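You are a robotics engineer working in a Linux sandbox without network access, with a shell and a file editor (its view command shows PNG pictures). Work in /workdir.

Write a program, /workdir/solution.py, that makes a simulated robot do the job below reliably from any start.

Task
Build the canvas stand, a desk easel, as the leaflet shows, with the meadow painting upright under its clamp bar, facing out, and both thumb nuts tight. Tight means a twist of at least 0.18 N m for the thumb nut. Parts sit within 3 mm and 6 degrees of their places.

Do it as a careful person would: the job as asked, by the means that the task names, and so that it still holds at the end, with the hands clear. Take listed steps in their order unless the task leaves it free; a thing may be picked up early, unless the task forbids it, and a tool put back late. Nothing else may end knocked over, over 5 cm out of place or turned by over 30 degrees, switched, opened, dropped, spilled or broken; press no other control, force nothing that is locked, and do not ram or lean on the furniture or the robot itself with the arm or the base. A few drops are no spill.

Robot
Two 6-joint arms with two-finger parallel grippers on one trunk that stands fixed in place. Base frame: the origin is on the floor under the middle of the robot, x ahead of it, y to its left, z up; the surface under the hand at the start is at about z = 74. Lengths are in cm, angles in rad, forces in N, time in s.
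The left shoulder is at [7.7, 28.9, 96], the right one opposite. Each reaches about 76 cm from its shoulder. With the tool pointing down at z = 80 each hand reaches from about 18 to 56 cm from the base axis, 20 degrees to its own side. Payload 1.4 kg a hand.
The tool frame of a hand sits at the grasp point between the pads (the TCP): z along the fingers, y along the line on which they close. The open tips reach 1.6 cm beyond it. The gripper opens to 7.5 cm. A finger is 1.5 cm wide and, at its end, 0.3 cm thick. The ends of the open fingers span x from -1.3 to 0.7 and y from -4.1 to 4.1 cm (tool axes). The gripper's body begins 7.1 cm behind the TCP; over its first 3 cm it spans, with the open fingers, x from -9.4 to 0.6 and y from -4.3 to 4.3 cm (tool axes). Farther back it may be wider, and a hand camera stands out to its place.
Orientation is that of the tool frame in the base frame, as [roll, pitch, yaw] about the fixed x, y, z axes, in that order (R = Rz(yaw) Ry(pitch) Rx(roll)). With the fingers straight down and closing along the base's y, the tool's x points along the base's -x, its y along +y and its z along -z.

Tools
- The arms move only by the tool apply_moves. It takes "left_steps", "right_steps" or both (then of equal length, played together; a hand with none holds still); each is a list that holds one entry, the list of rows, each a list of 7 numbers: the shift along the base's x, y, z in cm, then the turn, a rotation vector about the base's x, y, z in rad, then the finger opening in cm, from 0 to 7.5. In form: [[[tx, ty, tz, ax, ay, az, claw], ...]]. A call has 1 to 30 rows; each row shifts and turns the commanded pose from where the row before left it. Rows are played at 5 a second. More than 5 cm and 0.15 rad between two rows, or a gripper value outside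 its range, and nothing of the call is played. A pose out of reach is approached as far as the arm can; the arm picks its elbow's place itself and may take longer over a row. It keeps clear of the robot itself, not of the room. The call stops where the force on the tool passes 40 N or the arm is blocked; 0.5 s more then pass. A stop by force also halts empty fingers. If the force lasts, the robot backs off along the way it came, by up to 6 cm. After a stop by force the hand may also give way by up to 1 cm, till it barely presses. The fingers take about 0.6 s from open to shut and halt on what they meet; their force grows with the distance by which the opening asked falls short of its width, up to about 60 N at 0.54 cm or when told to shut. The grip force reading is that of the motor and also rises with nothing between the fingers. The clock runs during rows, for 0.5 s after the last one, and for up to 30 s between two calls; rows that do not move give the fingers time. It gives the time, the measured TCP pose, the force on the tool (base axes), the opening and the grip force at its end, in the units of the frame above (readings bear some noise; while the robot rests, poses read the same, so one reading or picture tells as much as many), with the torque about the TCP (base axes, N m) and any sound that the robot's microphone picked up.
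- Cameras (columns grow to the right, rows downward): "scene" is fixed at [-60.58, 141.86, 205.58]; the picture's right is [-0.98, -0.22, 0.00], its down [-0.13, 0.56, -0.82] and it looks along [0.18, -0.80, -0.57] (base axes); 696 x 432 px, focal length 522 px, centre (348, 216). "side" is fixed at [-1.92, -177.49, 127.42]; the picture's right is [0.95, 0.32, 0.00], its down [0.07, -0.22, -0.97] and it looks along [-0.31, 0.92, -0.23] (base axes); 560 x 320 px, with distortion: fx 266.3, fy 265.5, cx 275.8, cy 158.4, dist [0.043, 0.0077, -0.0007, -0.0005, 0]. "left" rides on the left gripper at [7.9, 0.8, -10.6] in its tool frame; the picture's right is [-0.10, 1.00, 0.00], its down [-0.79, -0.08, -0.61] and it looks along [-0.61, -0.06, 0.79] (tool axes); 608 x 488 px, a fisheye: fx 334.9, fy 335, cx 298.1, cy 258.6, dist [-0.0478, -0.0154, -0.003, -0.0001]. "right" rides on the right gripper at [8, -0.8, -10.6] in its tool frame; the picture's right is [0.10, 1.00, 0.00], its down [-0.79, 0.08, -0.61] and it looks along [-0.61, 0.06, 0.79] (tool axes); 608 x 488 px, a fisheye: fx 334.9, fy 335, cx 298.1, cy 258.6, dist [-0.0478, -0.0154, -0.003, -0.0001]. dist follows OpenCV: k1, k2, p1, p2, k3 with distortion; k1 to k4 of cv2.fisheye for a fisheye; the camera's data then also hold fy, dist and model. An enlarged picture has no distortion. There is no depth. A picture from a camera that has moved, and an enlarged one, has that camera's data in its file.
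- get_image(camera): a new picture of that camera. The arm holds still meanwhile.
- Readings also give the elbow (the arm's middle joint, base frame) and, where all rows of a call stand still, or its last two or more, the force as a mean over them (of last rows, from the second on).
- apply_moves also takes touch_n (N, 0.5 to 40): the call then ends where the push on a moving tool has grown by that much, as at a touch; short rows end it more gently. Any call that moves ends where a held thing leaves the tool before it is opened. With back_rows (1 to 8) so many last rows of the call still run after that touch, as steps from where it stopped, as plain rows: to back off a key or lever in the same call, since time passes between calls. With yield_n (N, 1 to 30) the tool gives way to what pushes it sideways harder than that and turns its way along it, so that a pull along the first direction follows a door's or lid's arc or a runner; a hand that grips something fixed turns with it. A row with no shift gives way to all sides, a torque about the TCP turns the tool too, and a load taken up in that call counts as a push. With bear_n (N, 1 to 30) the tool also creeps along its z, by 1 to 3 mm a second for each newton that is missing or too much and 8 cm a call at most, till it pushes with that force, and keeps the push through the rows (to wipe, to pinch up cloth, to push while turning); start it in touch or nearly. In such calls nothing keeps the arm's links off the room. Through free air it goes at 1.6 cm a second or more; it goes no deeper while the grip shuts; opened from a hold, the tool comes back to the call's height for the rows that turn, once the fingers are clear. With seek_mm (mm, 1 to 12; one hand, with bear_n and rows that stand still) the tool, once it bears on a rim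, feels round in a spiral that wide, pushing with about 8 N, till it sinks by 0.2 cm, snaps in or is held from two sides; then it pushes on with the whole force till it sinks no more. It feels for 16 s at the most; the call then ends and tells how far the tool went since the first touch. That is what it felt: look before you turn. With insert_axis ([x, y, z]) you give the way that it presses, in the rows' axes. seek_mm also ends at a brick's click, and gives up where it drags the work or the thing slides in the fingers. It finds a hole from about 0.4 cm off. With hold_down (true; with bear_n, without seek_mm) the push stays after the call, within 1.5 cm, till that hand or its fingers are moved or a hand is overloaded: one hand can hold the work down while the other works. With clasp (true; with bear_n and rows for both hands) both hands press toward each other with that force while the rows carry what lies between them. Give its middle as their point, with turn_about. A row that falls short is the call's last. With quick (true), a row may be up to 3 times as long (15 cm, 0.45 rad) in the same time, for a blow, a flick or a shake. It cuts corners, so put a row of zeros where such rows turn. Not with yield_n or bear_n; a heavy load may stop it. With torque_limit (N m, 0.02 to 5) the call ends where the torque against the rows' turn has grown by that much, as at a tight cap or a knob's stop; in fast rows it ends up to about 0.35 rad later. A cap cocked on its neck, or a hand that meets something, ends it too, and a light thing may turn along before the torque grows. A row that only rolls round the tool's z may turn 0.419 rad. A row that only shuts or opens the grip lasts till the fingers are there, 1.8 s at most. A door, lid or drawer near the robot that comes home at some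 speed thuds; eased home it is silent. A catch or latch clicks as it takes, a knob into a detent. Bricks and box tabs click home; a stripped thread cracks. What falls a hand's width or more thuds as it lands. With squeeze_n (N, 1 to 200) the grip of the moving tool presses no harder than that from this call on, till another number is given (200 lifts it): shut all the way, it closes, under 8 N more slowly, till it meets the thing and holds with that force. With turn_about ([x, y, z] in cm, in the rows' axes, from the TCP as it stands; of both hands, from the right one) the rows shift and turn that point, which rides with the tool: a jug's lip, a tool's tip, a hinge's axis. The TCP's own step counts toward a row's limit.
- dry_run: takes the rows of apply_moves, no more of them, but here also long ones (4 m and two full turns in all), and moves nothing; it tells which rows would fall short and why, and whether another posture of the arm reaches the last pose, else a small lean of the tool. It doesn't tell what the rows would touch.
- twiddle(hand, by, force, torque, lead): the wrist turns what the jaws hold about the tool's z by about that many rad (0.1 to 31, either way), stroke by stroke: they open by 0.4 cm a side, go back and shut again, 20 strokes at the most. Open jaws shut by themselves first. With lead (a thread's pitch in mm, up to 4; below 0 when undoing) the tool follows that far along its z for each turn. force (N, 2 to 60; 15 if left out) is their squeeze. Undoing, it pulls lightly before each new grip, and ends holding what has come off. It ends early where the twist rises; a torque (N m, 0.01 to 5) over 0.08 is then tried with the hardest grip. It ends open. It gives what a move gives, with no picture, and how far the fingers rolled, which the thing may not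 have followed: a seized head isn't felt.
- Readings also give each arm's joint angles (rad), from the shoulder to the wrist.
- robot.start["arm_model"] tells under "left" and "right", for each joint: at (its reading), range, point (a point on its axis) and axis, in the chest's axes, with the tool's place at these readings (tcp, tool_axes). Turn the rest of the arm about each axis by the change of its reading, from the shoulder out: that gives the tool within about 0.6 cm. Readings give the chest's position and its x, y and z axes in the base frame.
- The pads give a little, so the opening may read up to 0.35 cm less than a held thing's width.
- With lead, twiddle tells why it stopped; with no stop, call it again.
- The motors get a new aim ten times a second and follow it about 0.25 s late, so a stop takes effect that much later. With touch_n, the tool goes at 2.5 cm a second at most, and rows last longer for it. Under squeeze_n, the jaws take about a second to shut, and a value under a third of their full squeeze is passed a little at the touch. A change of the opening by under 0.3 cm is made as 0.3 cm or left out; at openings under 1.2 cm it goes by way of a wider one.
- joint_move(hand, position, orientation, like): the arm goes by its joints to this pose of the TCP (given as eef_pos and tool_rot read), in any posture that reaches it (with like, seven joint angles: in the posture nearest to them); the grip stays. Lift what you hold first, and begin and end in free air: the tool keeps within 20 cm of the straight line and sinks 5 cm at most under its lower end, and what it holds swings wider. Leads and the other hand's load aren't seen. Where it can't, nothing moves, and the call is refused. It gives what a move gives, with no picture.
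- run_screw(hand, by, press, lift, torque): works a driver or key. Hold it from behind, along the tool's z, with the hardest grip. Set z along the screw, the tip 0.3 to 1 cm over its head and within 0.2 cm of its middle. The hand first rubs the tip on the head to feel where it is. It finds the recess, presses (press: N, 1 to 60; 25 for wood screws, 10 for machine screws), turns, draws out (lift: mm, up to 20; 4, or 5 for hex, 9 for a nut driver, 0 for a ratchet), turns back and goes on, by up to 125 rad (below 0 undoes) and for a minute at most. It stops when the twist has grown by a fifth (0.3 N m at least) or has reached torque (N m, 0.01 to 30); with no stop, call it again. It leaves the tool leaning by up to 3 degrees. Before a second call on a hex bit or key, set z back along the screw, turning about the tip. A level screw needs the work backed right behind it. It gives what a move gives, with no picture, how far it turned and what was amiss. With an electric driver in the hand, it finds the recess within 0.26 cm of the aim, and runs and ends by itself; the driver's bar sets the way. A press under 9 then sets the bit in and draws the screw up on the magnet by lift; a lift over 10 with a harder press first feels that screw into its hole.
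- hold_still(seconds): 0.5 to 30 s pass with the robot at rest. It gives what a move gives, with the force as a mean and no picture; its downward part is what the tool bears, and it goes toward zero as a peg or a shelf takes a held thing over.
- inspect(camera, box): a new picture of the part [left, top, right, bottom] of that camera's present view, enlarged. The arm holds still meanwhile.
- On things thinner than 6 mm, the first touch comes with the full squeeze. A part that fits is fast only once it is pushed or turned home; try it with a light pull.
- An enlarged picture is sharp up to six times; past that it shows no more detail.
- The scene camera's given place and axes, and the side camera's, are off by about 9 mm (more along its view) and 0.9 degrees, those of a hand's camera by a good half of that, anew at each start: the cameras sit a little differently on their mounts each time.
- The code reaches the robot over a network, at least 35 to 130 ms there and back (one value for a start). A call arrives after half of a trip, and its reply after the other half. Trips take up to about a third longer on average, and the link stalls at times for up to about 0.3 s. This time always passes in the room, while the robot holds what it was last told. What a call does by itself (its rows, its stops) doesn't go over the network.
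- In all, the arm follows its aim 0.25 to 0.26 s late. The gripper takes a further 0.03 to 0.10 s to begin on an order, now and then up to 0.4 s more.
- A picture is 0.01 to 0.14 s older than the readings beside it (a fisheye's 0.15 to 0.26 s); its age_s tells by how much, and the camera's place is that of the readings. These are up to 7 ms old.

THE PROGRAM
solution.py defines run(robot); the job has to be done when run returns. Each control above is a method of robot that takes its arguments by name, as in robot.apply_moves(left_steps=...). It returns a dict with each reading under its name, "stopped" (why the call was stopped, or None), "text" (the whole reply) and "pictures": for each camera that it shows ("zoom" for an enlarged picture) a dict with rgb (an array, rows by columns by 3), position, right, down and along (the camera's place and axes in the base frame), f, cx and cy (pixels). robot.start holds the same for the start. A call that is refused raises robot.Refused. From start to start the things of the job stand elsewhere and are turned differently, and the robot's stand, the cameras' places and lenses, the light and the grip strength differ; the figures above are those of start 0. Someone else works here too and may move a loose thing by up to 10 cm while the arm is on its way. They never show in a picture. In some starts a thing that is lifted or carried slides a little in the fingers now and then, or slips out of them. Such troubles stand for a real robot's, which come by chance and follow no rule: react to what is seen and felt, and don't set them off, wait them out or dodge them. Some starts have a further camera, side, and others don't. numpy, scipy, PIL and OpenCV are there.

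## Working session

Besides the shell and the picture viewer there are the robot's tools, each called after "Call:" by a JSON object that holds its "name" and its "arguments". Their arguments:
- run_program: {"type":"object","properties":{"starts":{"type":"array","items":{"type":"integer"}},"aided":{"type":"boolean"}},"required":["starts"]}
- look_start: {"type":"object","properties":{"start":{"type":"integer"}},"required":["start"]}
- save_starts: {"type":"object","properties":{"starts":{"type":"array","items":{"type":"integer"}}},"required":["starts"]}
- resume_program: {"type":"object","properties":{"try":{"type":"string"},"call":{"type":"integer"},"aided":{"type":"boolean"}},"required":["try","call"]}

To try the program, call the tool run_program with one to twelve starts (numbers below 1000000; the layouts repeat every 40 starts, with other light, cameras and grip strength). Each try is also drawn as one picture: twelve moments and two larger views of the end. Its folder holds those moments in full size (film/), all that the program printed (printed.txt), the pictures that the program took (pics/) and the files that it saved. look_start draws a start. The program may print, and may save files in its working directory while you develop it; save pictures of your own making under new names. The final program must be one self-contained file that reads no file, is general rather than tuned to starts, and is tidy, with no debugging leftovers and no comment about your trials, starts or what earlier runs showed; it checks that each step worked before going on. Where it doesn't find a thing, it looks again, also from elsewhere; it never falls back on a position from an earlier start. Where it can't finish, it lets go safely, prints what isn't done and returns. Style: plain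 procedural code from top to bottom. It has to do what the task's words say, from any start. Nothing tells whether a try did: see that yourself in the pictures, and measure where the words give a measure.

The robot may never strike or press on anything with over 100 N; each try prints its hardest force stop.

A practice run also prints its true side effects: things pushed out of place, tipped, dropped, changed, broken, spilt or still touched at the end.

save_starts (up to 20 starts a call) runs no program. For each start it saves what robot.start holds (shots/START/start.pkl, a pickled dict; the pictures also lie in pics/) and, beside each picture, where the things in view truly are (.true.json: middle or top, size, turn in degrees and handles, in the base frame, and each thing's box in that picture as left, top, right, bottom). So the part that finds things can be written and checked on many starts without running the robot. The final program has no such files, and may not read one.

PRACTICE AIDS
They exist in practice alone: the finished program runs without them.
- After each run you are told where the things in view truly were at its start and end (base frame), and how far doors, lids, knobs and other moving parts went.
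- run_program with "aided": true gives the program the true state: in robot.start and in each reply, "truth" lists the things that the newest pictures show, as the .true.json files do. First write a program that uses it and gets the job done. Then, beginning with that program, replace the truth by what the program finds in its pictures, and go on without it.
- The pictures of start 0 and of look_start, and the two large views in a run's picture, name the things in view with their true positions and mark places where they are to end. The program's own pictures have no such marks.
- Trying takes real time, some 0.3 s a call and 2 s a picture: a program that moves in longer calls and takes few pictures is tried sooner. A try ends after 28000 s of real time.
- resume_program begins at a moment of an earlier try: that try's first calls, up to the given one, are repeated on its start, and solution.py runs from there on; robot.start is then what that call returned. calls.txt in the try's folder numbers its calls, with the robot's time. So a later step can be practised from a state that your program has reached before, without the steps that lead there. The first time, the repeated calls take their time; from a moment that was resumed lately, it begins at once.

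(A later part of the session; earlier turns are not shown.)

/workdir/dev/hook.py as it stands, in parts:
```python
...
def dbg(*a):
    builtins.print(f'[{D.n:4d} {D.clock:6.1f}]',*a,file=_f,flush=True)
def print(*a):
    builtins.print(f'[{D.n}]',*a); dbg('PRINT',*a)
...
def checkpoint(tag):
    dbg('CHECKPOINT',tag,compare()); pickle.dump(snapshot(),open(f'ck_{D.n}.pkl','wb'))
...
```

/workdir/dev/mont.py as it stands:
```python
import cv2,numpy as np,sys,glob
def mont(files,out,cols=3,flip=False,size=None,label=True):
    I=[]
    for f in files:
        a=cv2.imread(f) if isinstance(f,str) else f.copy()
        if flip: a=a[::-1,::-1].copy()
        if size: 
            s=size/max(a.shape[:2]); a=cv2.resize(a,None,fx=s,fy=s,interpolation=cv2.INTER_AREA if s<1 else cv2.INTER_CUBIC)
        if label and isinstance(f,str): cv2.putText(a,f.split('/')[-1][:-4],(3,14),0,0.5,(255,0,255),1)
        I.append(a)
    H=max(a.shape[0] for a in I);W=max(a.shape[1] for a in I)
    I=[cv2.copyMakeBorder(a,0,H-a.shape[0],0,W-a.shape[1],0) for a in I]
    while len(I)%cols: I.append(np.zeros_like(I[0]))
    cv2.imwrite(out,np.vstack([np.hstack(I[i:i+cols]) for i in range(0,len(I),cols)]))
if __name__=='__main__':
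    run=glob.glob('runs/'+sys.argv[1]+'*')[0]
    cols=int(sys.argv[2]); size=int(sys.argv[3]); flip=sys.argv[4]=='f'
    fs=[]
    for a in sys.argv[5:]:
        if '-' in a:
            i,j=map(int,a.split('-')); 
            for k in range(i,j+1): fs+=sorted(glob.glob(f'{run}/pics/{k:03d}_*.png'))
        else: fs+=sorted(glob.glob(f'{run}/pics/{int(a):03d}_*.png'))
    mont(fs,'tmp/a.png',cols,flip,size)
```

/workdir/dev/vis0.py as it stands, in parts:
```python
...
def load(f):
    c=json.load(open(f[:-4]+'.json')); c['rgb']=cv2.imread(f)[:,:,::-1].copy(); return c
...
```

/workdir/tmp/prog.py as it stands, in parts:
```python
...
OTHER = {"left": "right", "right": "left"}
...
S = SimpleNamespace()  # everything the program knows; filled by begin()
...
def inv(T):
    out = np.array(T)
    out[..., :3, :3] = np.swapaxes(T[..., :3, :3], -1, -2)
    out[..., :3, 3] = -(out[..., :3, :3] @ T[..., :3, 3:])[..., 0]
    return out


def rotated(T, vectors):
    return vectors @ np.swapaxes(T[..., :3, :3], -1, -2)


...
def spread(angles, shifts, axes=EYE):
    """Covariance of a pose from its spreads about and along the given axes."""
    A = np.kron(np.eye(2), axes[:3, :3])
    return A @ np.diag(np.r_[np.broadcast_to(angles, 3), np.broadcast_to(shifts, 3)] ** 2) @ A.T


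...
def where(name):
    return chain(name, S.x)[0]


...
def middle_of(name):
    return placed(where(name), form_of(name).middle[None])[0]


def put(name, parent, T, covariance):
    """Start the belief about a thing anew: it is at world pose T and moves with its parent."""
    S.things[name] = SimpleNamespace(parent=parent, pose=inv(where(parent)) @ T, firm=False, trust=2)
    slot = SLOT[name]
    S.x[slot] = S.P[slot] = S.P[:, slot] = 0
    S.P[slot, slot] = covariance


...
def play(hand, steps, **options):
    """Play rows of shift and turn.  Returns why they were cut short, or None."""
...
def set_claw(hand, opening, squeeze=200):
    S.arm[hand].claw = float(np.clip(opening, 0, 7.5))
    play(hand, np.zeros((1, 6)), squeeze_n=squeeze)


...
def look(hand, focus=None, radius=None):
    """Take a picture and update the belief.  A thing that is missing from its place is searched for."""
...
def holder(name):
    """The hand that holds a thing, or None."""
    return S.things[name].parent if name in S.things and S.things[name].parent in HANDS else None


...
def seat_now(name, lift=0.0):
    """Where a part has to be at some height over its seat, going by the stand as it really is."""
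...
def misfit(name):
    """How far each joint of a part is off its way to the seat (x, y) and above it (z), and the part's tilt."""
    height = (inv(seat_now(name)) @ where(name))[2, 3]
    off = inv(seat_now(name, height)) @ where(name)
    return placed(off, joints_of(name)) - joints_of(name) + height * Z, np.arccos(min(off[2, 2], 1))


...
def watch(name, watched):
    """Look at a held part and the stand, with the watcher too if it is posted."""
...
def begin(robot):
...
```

```bash
cd /workdir && cat dev/hook.py dev/trace.py dev/build.sh dev/tools.py dev/ov.py dev/simplan.py dev/simall.sh tmp/x1.py
```

```text
# =============================== DEV HOOK (never in the final program)
import pickle, time, os, copy, traceback, builtins
np.set_printoptions(precision=2, suppress=True, linewidth=200)
D = SimpleNamespace(n=0, log=[], truth=None, t0=time.time(), clock=0, pics=0)
TN={'easel base':'base','easel upright':'upright','easel ledge':'ledge','back rail':'back rail','clamp bar':'clamp bar','head rail':'head rail','thumb nut':'nut','small brush cup':'cup','poppy meadow painting':'painting','canvas rest':'rest','leaflet':'leaflet'}
_f=open('dbg.txt','w')
def dbg(*a):
    builtins.print(f'[{D.n:4d} {D.clock:6.1f}]',*a,file=_f,flush=True)
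def print(*a):
    builtins.print(f'[{D.n}]',*a); dbg('PRINT',*a)
class Proxy:
    def __init__(s,r): s.r=r; s.start=r.start; s.Refused=r.Refused
    def __getattr__(s,name):
        f=getattr(s.r,name)
        def call(**kw):
            rep=f(**kw); D.n+=1
            D.clock=rep.get('clock',D.clock)
            if rep.get('truth') is not None: D.truth=rep['truth']
            D.log.append((D.n,name,kw,{k:v for k,v in rep.items() if k!='pictures'}))
            if rep.get('stopped'): dbg('STOPPED',name,rep['stopped'])
            return rep
        return call
def snapshot():
    return copy.deepcopy({k:v for k,v in vars(S).items() if k not in('robot',)})
def overlay(pic,scale=1.5):
    im=cv2.resize(pic.lens['rgb'][:,:,::-1],None,fx=scale,fy=scale,interpolation=cv2.INTER_CUBIC)
    sol=scenery(S.x) if S.things else None
    for n in list(S.things):
        e=find_edges(pic,n,S.x,2,sol)
        if e is None: continue
        u=project(pic.lens,placed(relative_chain(pic,n,S.x)[0],e.points))
        good=(np.abs(e.offset)<1.3)*e.weight*np.clip(e.agree/0.15,0,1)/np.where(e.rim,1,.4)
        for p,g,r in zip((u+.5)*scale-.5,good,e.rim):
            cv2.circle(im,(int(p[0]*16),int(p[1]*16)),int(13*scale**.5),((255,0,255) if r else (255,255,0)) if g>.5 else (0,0,255),-1,cv2.LINE_AA,4)
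    return im[::-1,::-1].copy()
def box_centre(n):
    p=placed(where(n),form_of(n).skin); return (p.min(0)+p.max(0))/2
def compare(names=None):
    if not D.truth: return ''
    th=D.truth['things'] if isinstance(D.truth,dict) else D.truth
    out=[]
    for n in (names or S.things):
        c=[t for t in th if TN.get(t['name'])==KINDS[n] and 'centre' in t]
        if c and n in S.things:
            d=min((middle_of(n)-np.array(t['centre']) for t in c),key=length)
            out.append(f'{n}:({d[0]:.1f},{d[1]:.1f},{d[2]:.1f})')
    return ' '.join(out)
_absorb=absorb
def absorb(pic,*a,**k):
    t=time.time()
    os.makedirs('st',exist_ok=True)
    pickle.dump((pic.hand,pic.lens,{k_:v for k_,v in snapshot().items() if k_ not in('floor','grey_votes','reply')},a,k),open(f'st/{D.n:04d}.pkl','wb'))
    before={n:relative_chain(pic,n,S.x)[0] for n in S.things}
    sh=_absorb(pic,*a,**k)
    mv={n:length((relative_chain(pic,n,S.x)[0]@at(*form_of(n).middle)-before[n]@at(*form_of(n).middle))[:3,3]) for n in sh if n in S.things}
    dbg('absorb',pic.hand,'zoom' if pic.lens.get('model')!='fisheye' else '',' '.join(f'{n}={v:.2f}'+(f'/{mv[n]:.2f}' if n in mv else '') for n,v in sh.items()),f'{time.time()-t:.1f}s')
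    os.makedirs('ov',exist_ok=True); cv2.imwrite(f'ov/{D.n:04d}.jpg',overlay(pic),[1,85])
    return sh
_discover=discover
def discover(pic,name,*a,**k):
    r=_discover(pic,name,*a,**k); dbg('  discover',name,np.array(r),compare([name]) if name in S.things else '')
    if name in S.things: cv2.imwrite(f'ov/{D.n:04d}.jpg',overlay(pic),[1,85])
    return r
def checkpoint(tag):
    dbg('CHECKPOINT',tag,compare()); pickle.dump(snapshot(),open(f'ck_{D.n}.pkl','wb'))
def traced(name,ck=False):
    f=globals().get(name)
    if f is None: return
    def g(*a,**k):
        t=time.time(); args=' '.join(str(v) for v in a if isinstance(v,(str,int,float)))
        if ck: checkpoint(name+' '+args)
        dbg('>',name,args)
        try: r=f(*a,**k)
        except Trouble as e:
            dbg('<',name,args,'TROUBLE',e); raise
        dbg('<',name,args,r if isinstance(r,(str,float,bool,int)) else '',f'{time.time()-t:.1f}s'); return r
    globals()[name]=g
_begin=begin
def begin(robot):
    if RESUME:
        vars(S).update(pickle.load(open(f'/workdir/runs/{RESUME[0]}/ck_{RESUME[1]}.pkl','rb'))); D.n=RESUME[1]
        robot.start=pickle.load(open(f'/workdir/runs/{RESUME[0]}/start.pkl','rb')); S.robot=robot
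    else: _begin(robot)
    pickle.dump(robot.start,open('start.pkl','wb'))
_run=run
def run(robot):
    try: _run(Proxy(robot))
    except Exception:
        dbg(traceback.format_exc()); raise
    finally:
        checkpoint('end'); pickle.dump(D.log,open('log.pkl','wb')); builtins.print('calls',D.n,'clock',D.clock,'real',round(time.time()-D.t0))
RESUME=None
for _n in ('survey','place_base','clear_site','present','take','hand_over','put_down','mount','drag'): traced(_n,True)
for _n in ('choose_site','fetch','find','view','post_watcher','next_move','let_go'): traced(_n)
_glide=glide
def glide(hand,goal,*a,**k):
    n=D.n; r=_glide(hand,goal,*a,**k); e=step_of(inv(goal)@where(hand))
    dbg(f'  glide {hand} calls {D.n-n} err',(where(hand)-goal)[:3,3],np.degrees(e[:3]),'F',S.reply[hand+'_ft_force']); return r
_set_claw=set_claw
def set_claw(hand,o,*a):
    _set_claw(hand,o,*a); dbg(f'  claw {hand} {o:.2f} ->',S.arm[hand].opening,S.reply[hand+'_grasp_force'])
#!/bin/bash
# build.sh [extra.py] [RUN CALL]
cd /workdir && cat $(LC_ALL=C ls src/[0-9]*.py) > tmp/prog.py && cat tmp/prog.py dev/hook.py dev/trace.py > solution.py
[ -n "$1" ] && [ "$1" != "-" ] && cat "$1" >> solution.py
[ -n "$2" ] && echo "RESUME=('$(basename $(ls -d runs/$2*))',$3)" >> solution.py
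python3 -m py_compile solution.py
import sys,pickle,time,os
sys.path.insert(0,'/workdir/tmp'); sys.path.insert(0,'/workdir/dev')
import prog as G
from prog import *
from truth import things
from mont import mont
np.set_printoptions(precision=3,suppress=True,linewidth=200)
TN={'easel base':'base','easel upright':'upright','easel ledge':'ledge','back rail':'back rail','clamp bar':'clamp bar','head rail':'head rail','thumb nut':'nut','small brush cup':'cup','poppy meadow painting':'painting','canvas rest':'rest','leaflet':'leaflet'}
def true_pose(t):
    k=TN[t['name']]; f=SHAPES[k]; c=t['centre']; R=turn(2,np.radians(t['yaw']))
    if k=='leaflet': return at(c[0],c[1],74)@R
    if k=='painting': return at(c[0],c[1],74.8)@R
    if k=='upright': return at(c[0],c[1],74.6)@R@turn(0,-PI/2)@at(z=-11.55)
    return at(c[0],c[1],0)@R@f.lies[0]
def truth_poses(s):
    out={}
    for t in things(s):
        k=TN[t['name']]; n=k if k in KINDS else (k+' 1' if k+' 1' not in out else k+' 2')
        out[n]=true_pose(t)
    return out
def load_start(s):
    return SimpleNamespace(start=pickle.load(open(f'/workdir/shots/{s}/start.pkl','rb')))
def overlay(pic,names=None,scale=1,x=None,flip=True):
    x=S.x if x is None else x
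    im=cv2.resize(pic.lens['rgb'][:,:,::-1],None,fx=scale,fy=scale,interpolation=cv2.INTER_CUBIC)
    sol=scenery(x) if S.things else None
    for n in (names or list(S.things)):
        e=find_edges(pic,n,x,2,sol)
        if e is None: continue
        u=project(pic.lens,placed(relative_chain(pic,n,x)[0],e.points))
        good=(np.abs(e.offset)<1.3)*e.weight*np.clip(e.agree/0.15,0,1)/np.where(e.rim,1,.4)
        for p,g,r in zip((u+.5)*scale-.5,good,e.rim):
            cv2.circle(im,(int(p[0]*16),int(p[1]*16)),int(13*scale**.5),((255,0,255) if r else (255,255,0)) if g>.5 else (0,0,255),-1,cv2.LINE_AA,4)
    return im[::-1,::-1].copy() if flip else im
import glob
def run_dir(r): return sorted(glob.glob('/workdir/runs/'+r+'*'))[0]
def load_st(r,n):
    h,lens,st,a,k=pickle.load(open(f'{run_dir(r)}/st/{n:04d}.pkl','rb'))
    vars(S).update(st); return prepare(h,lens)
def load_ck(r,n):
    vars(S).update(pickle.load(open(f'{run_dir(r)}/ck_{n}.pkl','rb')))
    S.robot=SimpleNamespace(start=pickle.load(open(f'{run_dir(r)}/start.pkl','rb')))
def st_list(r): return [int(f[-8:-4]) for f in sorted(glob.glob(run_dir(r)+'/st/*.pkl'))]
def fmt(sh): return ' '.join(f'{n}={v:.2f}' for n,v in sh.items())
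import sys,glob; sys.path.insert(0,'/workdir/dev')
from mont import mont
run=sorted(glob.glob('/workdir/runs/'+sys.argv[1]+'*'))[0]
fs=[]
al=sorted(glob.glob(run+'/ov/*.jpg'))
for a in sys.argv[4:]:
    i,j=(map(int,a.split('-')) if '-' in a else (int(a),int(a)))
    fs+=[f for f in al if i<=int(f[-8:-4])<=j]
mont(fs,'/workdir/tmp/a.png',int(sys.argv[2]),False,int(sys.argv[3]))
# plan-only simulation with true poses
import sys; sys.path.insert(0,'/workdir/dev')
from tools import *
LOG=[]
def setup(s):
    begin(load_start(s)); tp=truth_poses(s)
    for n,T in tp.items(): put(n,'table',T,np.zeros((6,6)))
    pts=np.vstack([placed(T,form_of(n).skin) for n,T in tp.items()])
    lo=np.minimum(pts.min(0)-1.5,38); hi=pts.max(0)+1.5
    S.grey_votes=((S.floor[:,0]>lo[0])&(S.floor[:,0]<max(hi[0],lo[0]+55))&(S.floor[:,1]>min(lo[1],-50))&(S.floor[:,1]<max(hi[1],50)))*1.0
    return lo[0]
def grab(hand,name,k):
    g=GRIPS[KINDS[name]]; put(name,hand,where(hand)@inv(g.pose[k]),np.zeros((6,6))); S.arm[hand].opening=g.width[k]
def take(hand,name,way,k):
    grab(hand,name,k); LOG.append(f'{hand[0].upper()}:{name}'+(f'~{way}' if name=='painting' and way else ''))
def put_down(name,spot):
    put(name,'table',spot,np.zeros((6,6))); LOG[-1]+='>'
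def hand_over(name,T,twin,k):
    grab(OTHER[holder(name)],name,k); LOG[-1]+='^'
def find(name):
    if name not in S.things: raise Trouble('unknown')
G.take,G.put_down,G.find,G.hand_over=take,put_down,find,hand_over
def sim(s):
    LOG.clear(); t=time.time(); edge=setup(s); bad=[]
    try: G.place_base()
    except Trouble as e:
        bad.append(f'base: {e}')
        if S.site is None: print(s,bad); return
        put('base','table',S.site,np.zeros((6,6)))
    for n in SEATS:
        try: G.fetch(n,lambda h,g: seat_cost(h,n,where('base'),layout(n),g))
        except Trouble as e: bad.append(f'{e} {middle_of(n)[:2]}')
        put(n,'base',where('base')@SEATS[n][0],np.zeros((6,6)))
    print(s,f'edge {edge:.0f} site',S.site[:2,3],round(np.degrees(np.arctan2(S.site[1,0],S.site[0,0]))),' '.join(l.replace(' ','') for l in LOG if l[-1] in '>^' or '~' in l),f'{time.time()-t:.0f}s',bad,flush=True)
if __name__=='__main__':
    for s in sys.argv[1:]: sim(int(s))
export OMP_NUM_THREADS=1 OPENBLAS_NUM_THREADS=1; cd /workdir
L=${@:-$(seq 0 39)}
echo $L | tr ' ' '\n' | xargs -P 2 -n 2 python3 dev/simplan.py > tmp/s0.txt 2>&1; sort -n tmp/s0.txt | sed 's/upright/up/g; s/backrail/back/g; s/headrail/head/g; s/clampbar/clamp/g; s/painting/pt/g'
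def _run(robot):
    begin(robot)
    survey()
    place_base()
    name='upright 1'
    hand=present(name)
    e=SEATS[name][1]
    w=post_watcher(name,[e+0.4,0,e+3])
    checkpoint('posted')
    watch(name,w)
    for k in range(3):
        steer(name,e+0.4); watch(name,w); dbg('misfit',misfit(name))
    checkpoint('aligned')
```

```bash
cd /workdir && python3 dev/ov.py 009 3 600 179 183 211 213 214 170 && ls runs/009_start0 | head -50; tail -30 runs/009_start0/calls.txt
```

```text
calls.txt
ck_0.pkl
ck_110.pkl
ck_122.pkl
ck_135.pkl
ck_147.pkl
ck_161.pkl
ck_185.pkl
ck_214.pkl
ck_46.pkl
ck_58.pkl
ck_70.pkl
ck_84.pkl
ck_95.pkl
dbg.txt
film
film.png
log.pkl
ov
pics
printed.txt
solution.py
st
start.pkl
185 297.6 s apply_moves
186 298.6 s hold_still
187 298.7 s get_image
188 300.3 s hold_still
189 300.3 s get_image
190 300.9 s inspect
191 302.7 s apply_moves
192 303.6 s apply_moves
193 304.6 s apply_moves
194 305.7 s hold_still
195 305.7 s get_image
196 307.1 s hold_still
197 307.2 s get_image
198 307.8 s inspect
199 309.1 s apply_moves
200 310.1 s apply_moves
201 311.1 s apply_moves
202 312.1 s hold_still
203 312.2 s get_image
204 313.8 s hold_still
205 313.8 s get_image
206 314.6 s inspect
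207 315.9 s apply_moves
208 316.8 s apply_moves
209 317.8 s apply_moves
210 318.9 s hold_still
211 318.9 s get_image
212 320.7 s hold_still
213 320.7 s get_image
214 321.3 s inspect
```

View /workdir/tmp/a.png

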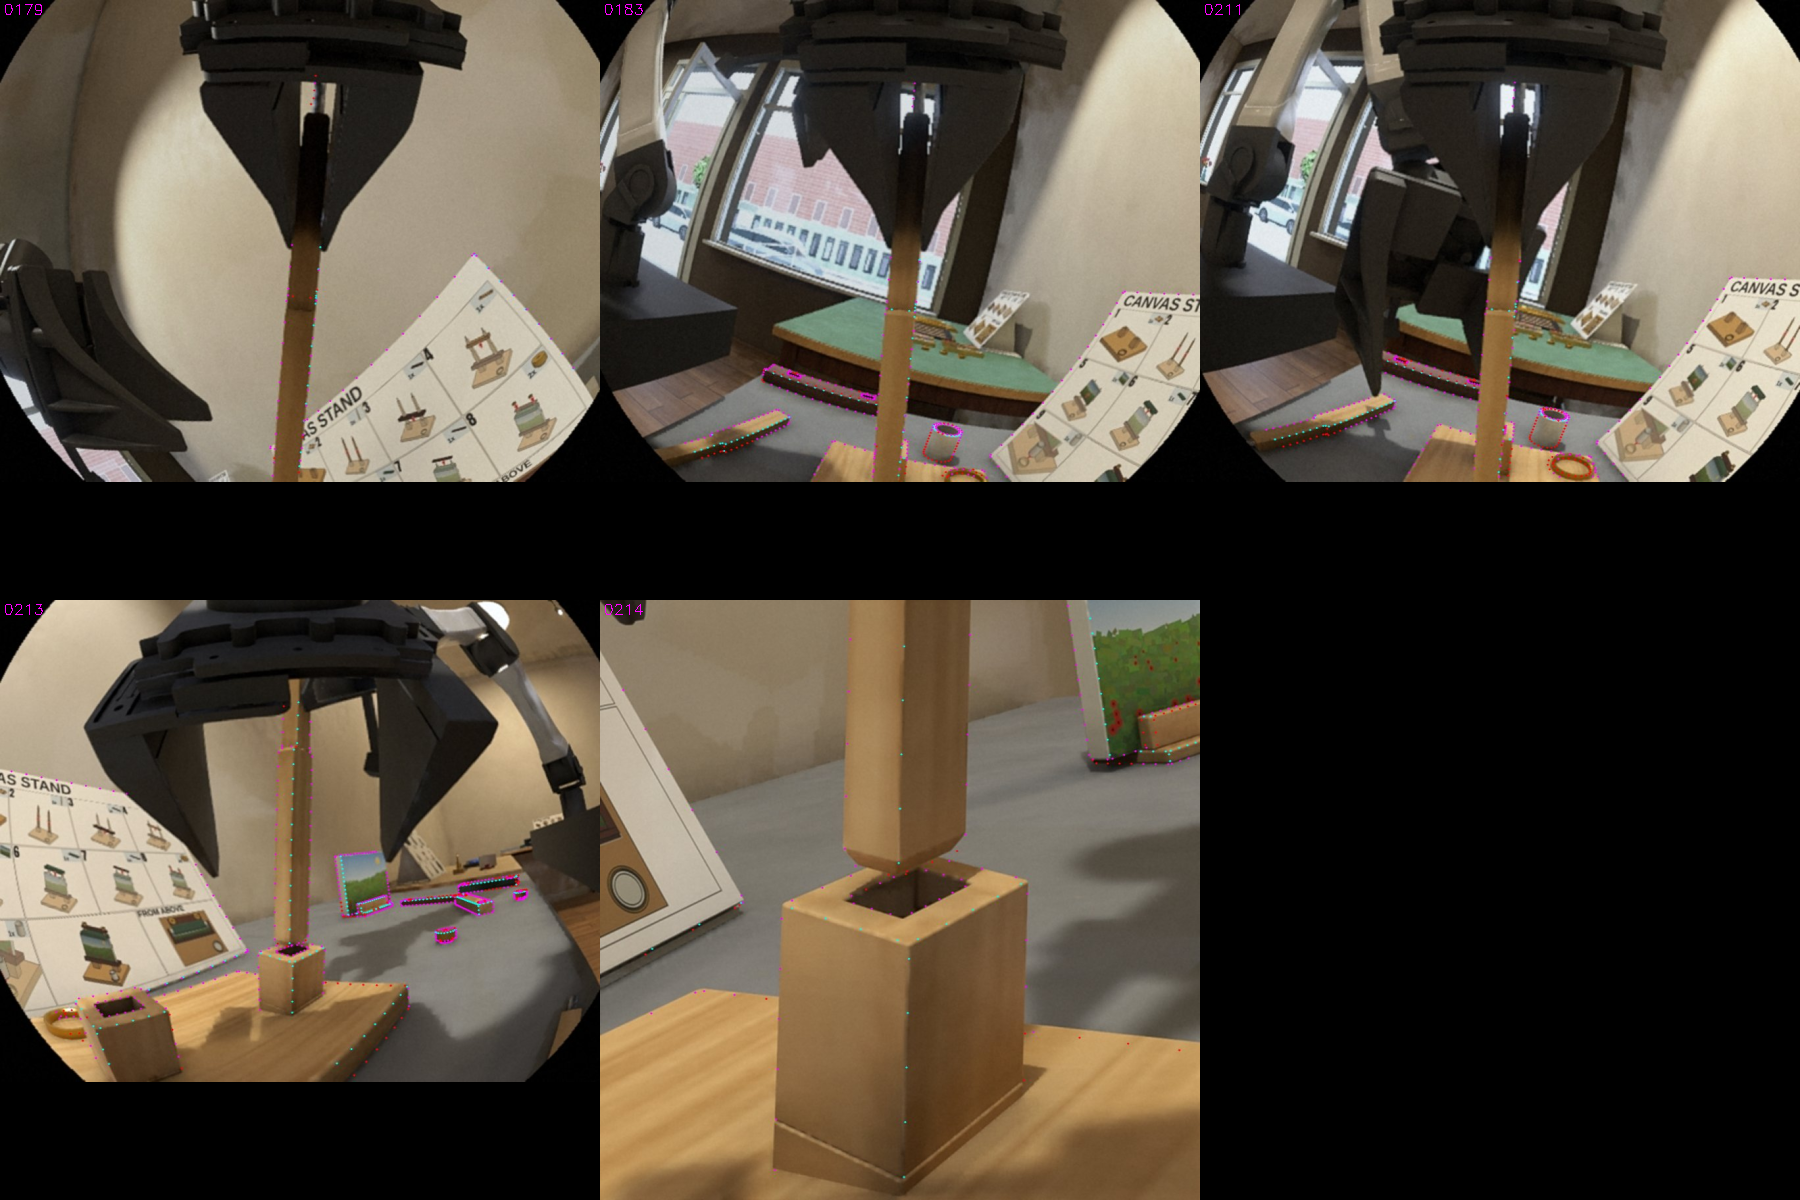

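```bash
cd /workdir && cat > tmp/x2.py <<'EOF'
def _run(robot):
    begin(robot)
    name='upright 1'; hand=holder(name)
    axis=seat_now(name)[:3,2]
    for k in range(13):
        before=where(hand)
        play(hand,[np.r_[-0.2*axis,0,0,0]]*2+[np.zeros(6)]*2)
        r=S.reply
        dbg('step',k,'moved',rotated(inv(seat_now(name)),(where(hand)-before)[:3,3]),'F',rotated(inv(seat_now(name)),np.array(r[hand+'_mean force'])),r[hand+'_wrist_torque'],misfit(name))
        if k%3==0:
            watch(name,True); dbg('misfit',misfit(name))
    dbg(r['text'])
    checkpoint('down')
    set_claw(hand,3)
    put(name,'base',where(name),spread(0.03,0.2))
    look(OTHER[hand]); look(hand); look(OTHER[hand],middle_of(name)-8*Z,5)
    dbg('misfit',misfit(name))
EOF
dev/build.sh tmp/x2.py 009 214
```

```text
(no output)
```

Call:
{"name": "resume_program", "arguments": {"try": "009_start0", "call": 214, "aided": true}}

```text
start 0: the program ran to its end; ended at 362 s after 44 calls; force stops 0; side effects: none; picture: runs/010_start0/film.png
truly, at the start (base frame, cm): easel base middle [54.0, -8.5, 77.2], turned -92.0 degrees; easel upright middle [38.0, 9.1, 74.6], turned -107.0 degrees; easel upright middle [36.2, 18.5, 74.6], turned -86.0 degrees; easel ledge middle [37.1, 25.5, 75.0], turned -5.0 degrees; back rail middle [31.3, -21.7, 74.9], turned -67.0 degrees; clamp bar middle [28.9, -45.2, 75.0], turned -11.0 degrees; head rail middle [42.2, -34.9, 74.6], turned -15.0 degrees; poppy meadow painting middle [56.7, -31.8, 81.3], turned -100.0 degrees; small brush cup middle [44.5, 45.2, 76.1], turned 178.0 degrees; thumb nut middle [32.8, -1.1, 74.7], turned -120.0 degrees; thumb nut middle [21.7, -22.9, 74.7], turned -69.0 degrees; canvas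 rest middle [56.7, -31.8, 75.4], turned -100.0 degrees; leaflet middle [65.3, 27.4, 87.3], turned -79.0 degrees
truly, at the end (base frame, cm): easel base middle [40.5, 28.2, 77.2], turned 90.0 degrees; easel upright middle [36.1, 22.1, 88.0], turned -90.0 degrees; easel upright middle [22.5, 31.4, 74.6], turned 167.0 degrees; easel ledge middle [27.9, 54.9, 75.0], turned 6.0 degrees; back rail middle [31.3, -21.7, 74.9], turned -67.0 degrees; clamp bar middle [28.9, -45.2, 75.0], turned -11.0 degrees; head rail middle [42.2, -34.9, 74.6], turned -15.0 degrees; poppy meadow painting middle [56.7, -31.8, 81.3], turned -100.0 degrees; small brush cup middle [44.5, 45.2, 76.1], turned 178.0 degrees; thumb nut middle [32.8, -1.1, 74.7], turned -120.0 degrees; thumb nut middle [21.7, -22.9, 74.7], turned -69.0 degrees; leaflet middle [65.3, 27.4, 87.3], turned -79.0 degrees
calls 258 clock 360.8 real 320
```

```bash
cd /workdir && cut -c1-260 runs/010_start0/dbg.txt | grep -v absorb; python3 dev/ov.py 010 3 600 250-260
```

```text
[ 215  322.7] step 0 moved [ 0.01  0.04 -0.32] F [-0.78  0.12  0.47] [-0.02, 0.02, 0.0] (array([[-0.01, -0.  ,  3.46]]), np.float64(0.0037863837309334925))
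[ 220  325.5] misfit (array([[ 0.02, -0.04,  3.51]]), np.float64(0.0034932953307476125))
[ 221  327.7] step 1 moved [ 0.02 -0.08 -0.45] F [-0.94 -0.63  3.02] [-0.29, 0.04, -0.02] (array([[ 0.06, -0.14,  3.06]]), np.float64(0.003853839731492328))
[ 222  329.1] step 2 moved [-0.03  0.09 -0.41] F [ 0.16 -0.28  1.  ] [-0.03, -0.01, -0.03] (array([[ 0.02, -0.05,  2.65]]), np.float64(0.003958417987828052))
[ 223  330.4] step 3 moved [-0.14 -0.1  -0.54] F [0.29 0.11 1.11] [-0.05, 0.02, -0.04] (array([[-0.17, -0.13,  2.11]]), np.float64(0.00533588787501938))
[ 228  333.2] misfit (array([[-0.03,  0.02,  2.2 ]]), np.float64(0.0038558117362086884))
[ 229  335.4] step 4 moved [ 0.02 -0.01 -0.32] F [-0.24  0.16  1.02] [0.0, -0.01, -0.04] (array([[-0.  , -0.  ,  1.88]]), np.float64(0.004084506097224335))
[ 230  336.8] step 5 moved [-0.05 -0.06 -0.58] F [-1.65  1.2   0.94] [-0.02, 0.03, -0.07] (array([[-0.09, -0.01,  1.3 ]]), np.float64(0.00553189179953339))
[ 231  338.1] step 6 moved [-0.   -0.07 -0.43] F [-0.03  0.1   1.23] [-0.06, 0.03, -0.03] (array([[-0.07, -0.1 ,  0.87]]), np.float64(0.003792938346867861))
[ 236  340.9] misfit (array([[-0.05, -0.01,  0.88]]), np.float64(0.005655890126696002))
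[ 237  343.0] step 7 moved [-0.02 -0.06 -0.41] F [ 0.41 -0.71  0.86] [-0.05, 0.04, -0.02] (array([[-0.07, -0.07,  0.47]]), np.float64(0.005314519732843136))
[ 238  344.4] step 8 moved [-0.01  0.   -0.35] F [0.13 0.34 1.06] [-0.04, 0.03, -0.03] (array([[-0.09, -0.04,  0.12]]), np.float64(0.005777131502844888))
[ 239  345.8] step 9 moved [-0.07 -0.02 -0.49] F [-0.12 -0.11  0.84] [-0.01, 0.04, -0.07] (array([[-0.18, -0.04, -0.37]]), np.float64(0.007854043178260866))
[ 244  348.7] misfit (array([[-0.06, -0.02, -0.23]]), np.float64(0.006685255154432967))
[ 245  350.8] step 10 moved [ 0.05 -0.01 -0.1 ] F [-3.82  1.3   5.76] [-0.4, 0.07, -0.12] (array([[ 0.02, -0.03, -0.33]]), np.float64(0.0047123429542774535))
[ 246  352.2] step 11 moved [ 0.04  0.03 -0.17] F [-4.9   1.74  8.39] [-0.51, 0.06, -0.24] (array([[ 0.17,  0.05, -0.49]]), np.float64(0.004242062436545201))
[ 247  353.6] step 12 moved [ 0.07 -0.03 -0.15] F [-7.66  2.66 10.64] [-0.48, 0.1, -0.28] (array([[ 0.44,  0.05, -0.63]]), np.float64(0.015618465154368025))
[ 252  356.3] misfit (array([[-0.01, -0.03, -0.37]]), np.float64(0.017025156159360032))
[ 252  356.3] clock: 353.6
left_eef_pos: [32.76, 27.13, 86.04]
left_tool_rot: [3.028, 1.051, 2.091]
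left_ft_force: [0.4, 0.3, -0.1]
left_mean force: [-0.17, 0.1, 0.12]
left_wrist_torque: [0.01, 0.06, 0.01]
left_grip_width: 7.48
left_grasp_force: 0.0
left_joint angles: [-0.339, -0.127, 0.0, 2.712, 0.061, 0.597, -1.054]
left_elbow: [4.69, 29.49, 122.2]
right_eef_pos: [35.04, 22.06, 93.74]
right_tool_rot: [-2.672, 1.088, -1.128]
right_ft_force: [-4.5, -7.6, 9.7]
right_mean force: [-4.65, -7.58, 10.0]
right_wrist_torque: [-0.48, 0.1, -0.28]
right_grip_width: 1.1
right_grasp_force: 59.9
right_joint angles: [0.963, 0.623, 0.0, 1.574, -0.14, 1.093, -0.471]
right_elbow: [15.9, -15.7, 117.5]
right joints allow a turn about the tool's z of: [2.443, -1.571]
chest position: [-0.01, -0.02, 96.01]
chest axes: [[1.0, 0.0, 0.0002], [0.0, 1.0, 0.0002], [-0.0002, -0.0002, 1.0]]
[ 252  356.3] CHECKPOINT down leaflet:(-1.2,-1.0,-0.0) base:(0.6,-0.2,0.0) ledge:(1.0,-0.2,0.0) clamp bar:(-0.4,-0.6,0.0) upright 1:(0.7,-0.2,-0.2) upright 2:(0.7,0.0,-0.0) back rail:(-0.0,-0.5,0.0) head rail:(-0.1,-0.6,-0.0) nut 1:(0.2,-0.3,-0.0) nut 2:(-0.0,
[ 253  358.1]   claw right 3.00 -> 3.01 0.0
[ 258  360.8] misfit (array([[-0.22, -0.12, -1.52]]), np.float64(0.02015482432343143))
[ 258  360.8] CHECKPOINT end leaflet:(-1.2,-1.0,-0.0) base:(0.6,-0.2,0.0) ledge:(1.0,-0.1,0.0) clamp bar:(-0.4,-0.6,0.0) upright 1:(1.1,-0.5,-1.2) upright 2:(0.7,0.0,-0.0) back rail:(-0.0,-0.5,0.0) head rail:(-0.1,-0.6,-0.0) nut 1:(0.2,-0.3,-0.0) nut 2:(-0.0,-
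```

View /workdir/runs/010_start0/film.png

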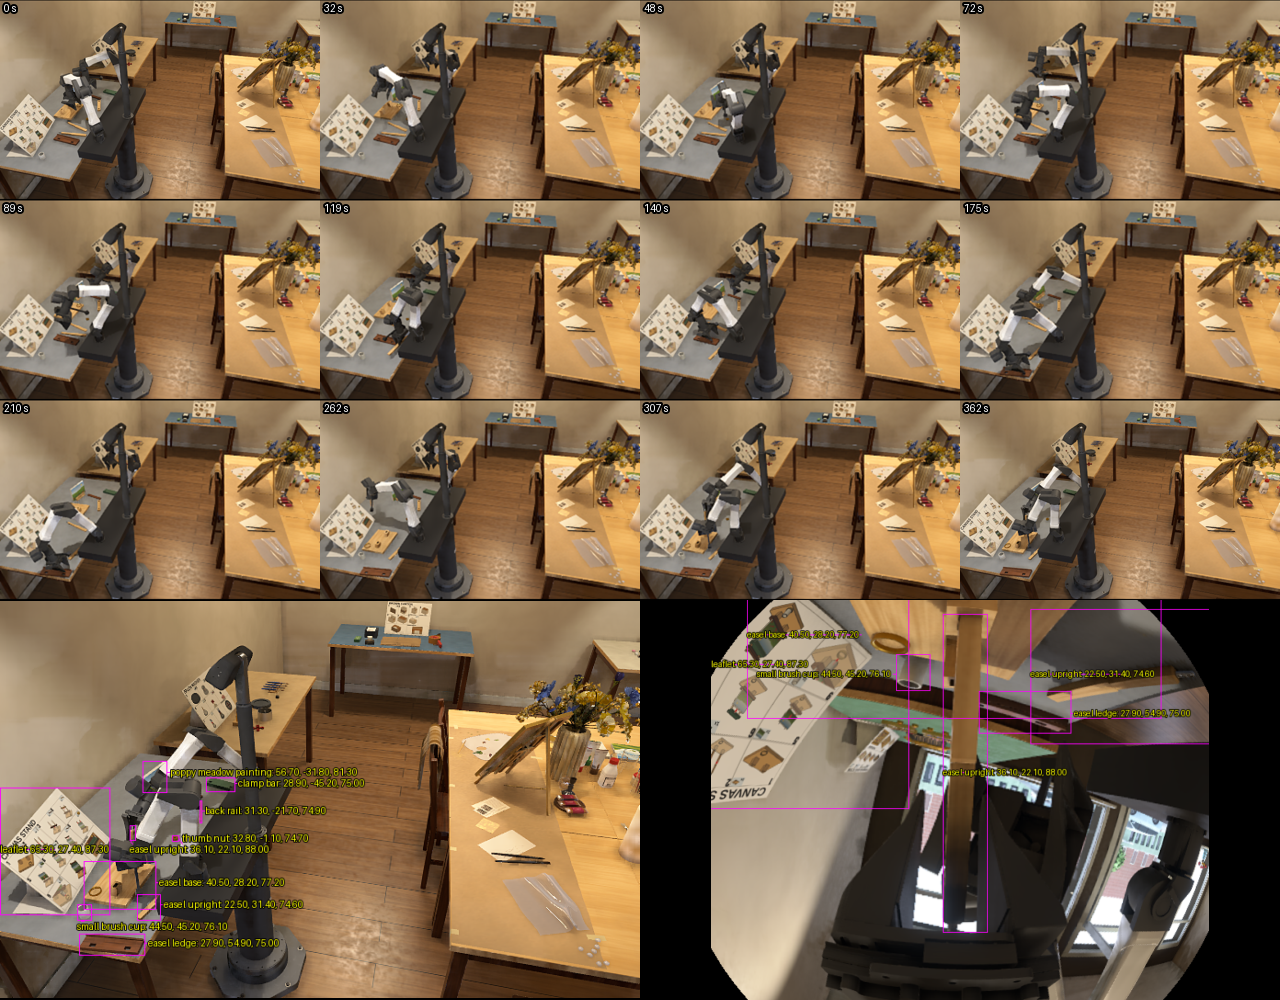

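View /workdir/tmp/a.png

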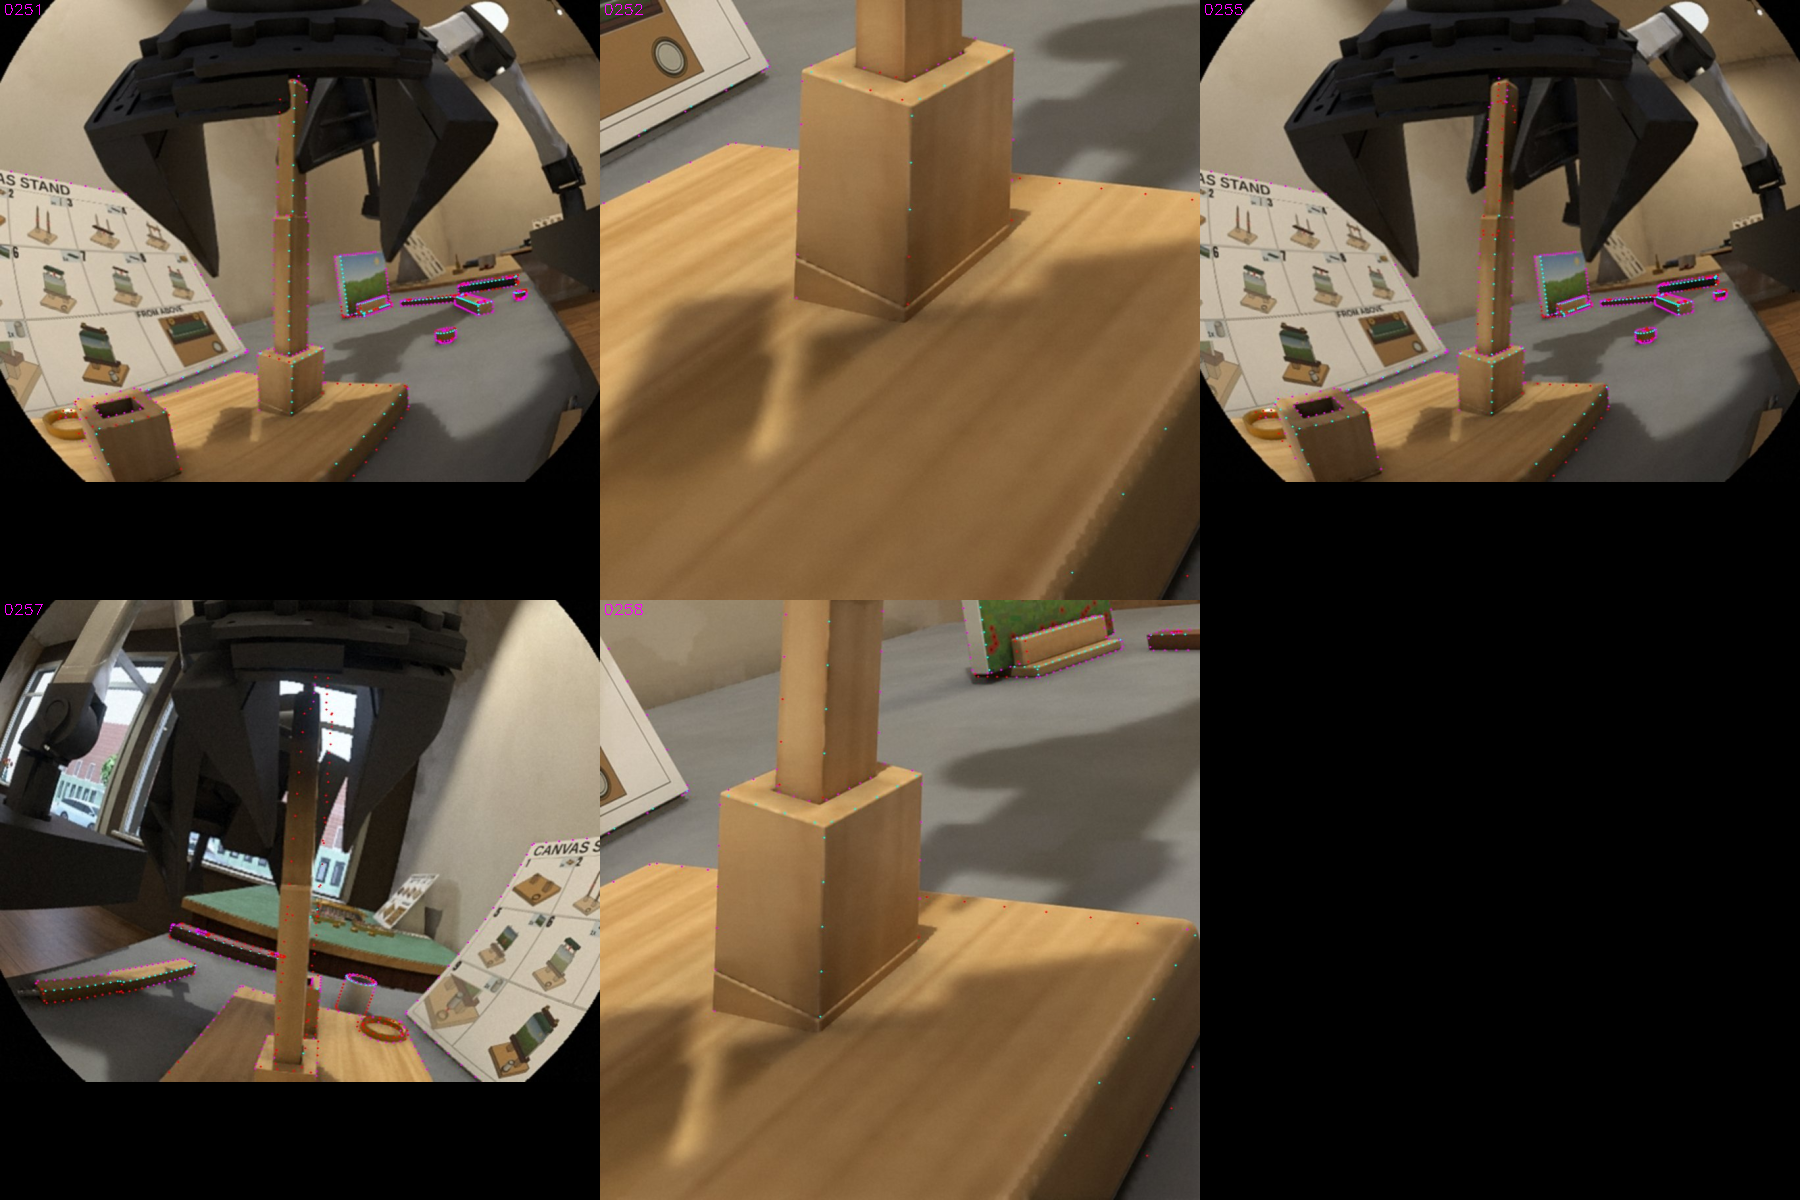

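```bash
cd /workdir && python3 - <<'EOF'
import pickle
L=pickle.load(open('runs/010_start0/log.pkl','rb'))
for n,name,kw,r in L[-8:]:
    t=r.get('truth')
    if t:
        th=t['things'] if isinstance(t,dict) else t
        print(n,name,[x for x in th if 'upright' in x['name'] or 'base' in x['name']])
print({k:v for k,v in t.items() if k!='things'} if isinstance(t,dict) else '')
EOF
```

```text
251 get_image [{'name': 'easel base', 'centre': [40.5, 28.2, 77.2], 'size': [22.0, 17.0, 6.5], 'yaw': 90.0, 'tilt': 0, 'foot_top_z': [74.0, 80.5]}, {'name': 'easel upright', 'centre': [36.3, 22.4, 88.1], 'size': [2.0, 1.2, 23.1], 'yaw': -90.0, 'tilt': 10, 'foot_top_z': [76.6, 99.6]}, {'name': 'easel upright', 'centre': [22.5, 31.4, 74.6], 'size': [2.0, 1.2, 23.1], 'yaw': 167.0, 'tilt': 90, 'foot_top_z': [74.0, 75.2]}]
252 inspect [{'name': 'easel base', 'centre': [40.5, 28.2, 77.2], 'size': [22.0, 17.0, 6.5], 'yaw': 90.0, 'tilt': 0, 'foot_top_z': [74.0, 80.5]}, {'name': 'easel upright', 'centre': [36.3, 22.4, 88.1], 'size': [2.0, 1.2, 23.1], 'yaw': -90.0, 'tilt': 10, 'foot_top_z': [76.6, 99.6]}, {'name': 'easel upright', 'centre': [22.5, 31.4, 74.6], 'size': [2.0, 1.2, 23.1], 'yaw': 167.0, 'tilt': 90, 'foot_top_z': [74.0, 75.2]}]
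253 apply_moves [{'name': 'easel base', 'centre': [40.5, 28.2, 77.2], 'size': [22.0, 17.0, 6.5], 'yaw': 90.0, 'tilt': 0, 'foot_top_z': [74.0, 80.5]}, {'name': 'easel upright', 'centre': [36.1, 22.1, 88.0], 'size': [2.0, 1.2, 23.1], 'yaw': -90.0, 'tilt': 12, 'foot_top_z': [76.6, 99.4]}, {'name': 'easel upright', 'centre': [22.5, 31.4, 74.6], 'size': [2.0, 1.2, 23.1], 'yaw': 167.0, 'tilt': 90, 'foot_top_z': [74.0, 75.2]}]
254 hold_still [{'name': 'easel base', 'centre': [40.5, 28.2, 77.2], 'size': [22.0, 17.0, 6.5], 'yaw': 90.0, 'tilt': 0, 'foot_top_z': [74.0, 80.5]}, {'name': 'easel upright', 'centre': [36.1, 22.1, 88.0], 'size': [2.0, 1.2, 23.1], 'yaw': -90.0, 'tilt': 12, 'foot_top_z': [76.6, 99.4]}, {'name': 'easel upright', 'centre': [22.5, 31.4, 74.6], 'size': [2.0, 1.2, 23.1], 'yaw': 167.0, 'tilt': 90, 'foot_top_z': [74.0, 75.2]}]
255 get_image [{'name': 'easel base', 'centre': [40.5, 28.2, 77.2], 'size': [22.0, 17.0, 6.5], 'yaw': 90.0, 'tilt': 0, 'foot_top_z': [74.0, 80.5]}, {'name': 'easel upright', 'centre': [36.1, 22.1, 88.0], 'size': [2.0, 1.2, 23.1], 'yaw': -90.0, 'tilt': 12, 'foot_top_z': [76.6, 99.4]}, {'name': 'easel upright', 'centre': [22.5, 31.4, 74.6], 'size': [2.0, 1.2, 23.1], 'yaw': 167.0, 'tilt': 90, 'foot_top_z': [74.0, 75.2]}]
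256 hold_still [{'name': 'easel base', 'centre': [40.5, 28.2, 77.2], 'size': [22.0, 17.0, 6.5], 'yaw': 90.0, 'tilt': 0, 'foot_top_z': [74.0, 80.5]}, {'name': 'easel upright', 'centre': [36.1, 22.1, 88.0], 'size': [2.0, 1.2, 23.1], 'yaw': -90.0, 'tilt': 12, 'foot_top_z': [76.6, 99.4]}, {'name': 'easel upright', 'centre': [22.5, 31.4, 74.6], 'size': [2.0, 1.2, 23.1], 'yaw': 167.0, 'tilt': 90, 'foot_top_z': [74.0, 75.2]}]
257 get_image [{'name': 'easel base', 'centre': [40.5, 28.2, 77.2], 'size': [22.0, 17.0, 6.5], 'yaw': 90.0, 'tilt': 0, 'foot_top_z': [74.0, 80.5]}, {'name': 'easel upright', 'centre': [36.1, 22.1, 88.0], 'size': [2.0, 1.2, 23.1], 'yaw': -90.0, 'tilt': 12, 'foot_top_z': [76.6, 99.4]}, {'name': 'easel upright', 'centre': [22.5, 31.4, 74.6], 'size': [2.0, 1.2, 23.1], 'yaw': 167.0, 'tilt': 90, 'foot_top_z': [74.0, 75.2]}]
258 inspect [{'name': 'easel base', 'centre': [40.5, 28.2, 77.2], 'size': [22.0, 17.0, 6.5], 'yaw': 90.0, 'tilt': 0, 'foot_top_z': [74.0, 80.5]}, {'name': 'easel upright', 'centre': [36.1, 22.1, 88.0], 'size': [2.0, 1.2, 23.1], 'yaw': -90.0, 'tilt': 12, 'foot_top_z': [76.6, 99.4]}, {'name': 'easel upright', 'centre': [22.5, 31.4, 74.6], 'size': [2.0, 1.2, 23.1], 'yaw': 167.0, 'tilt': 90, 'foot_top_z': [74.0, 75.2]}]
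```

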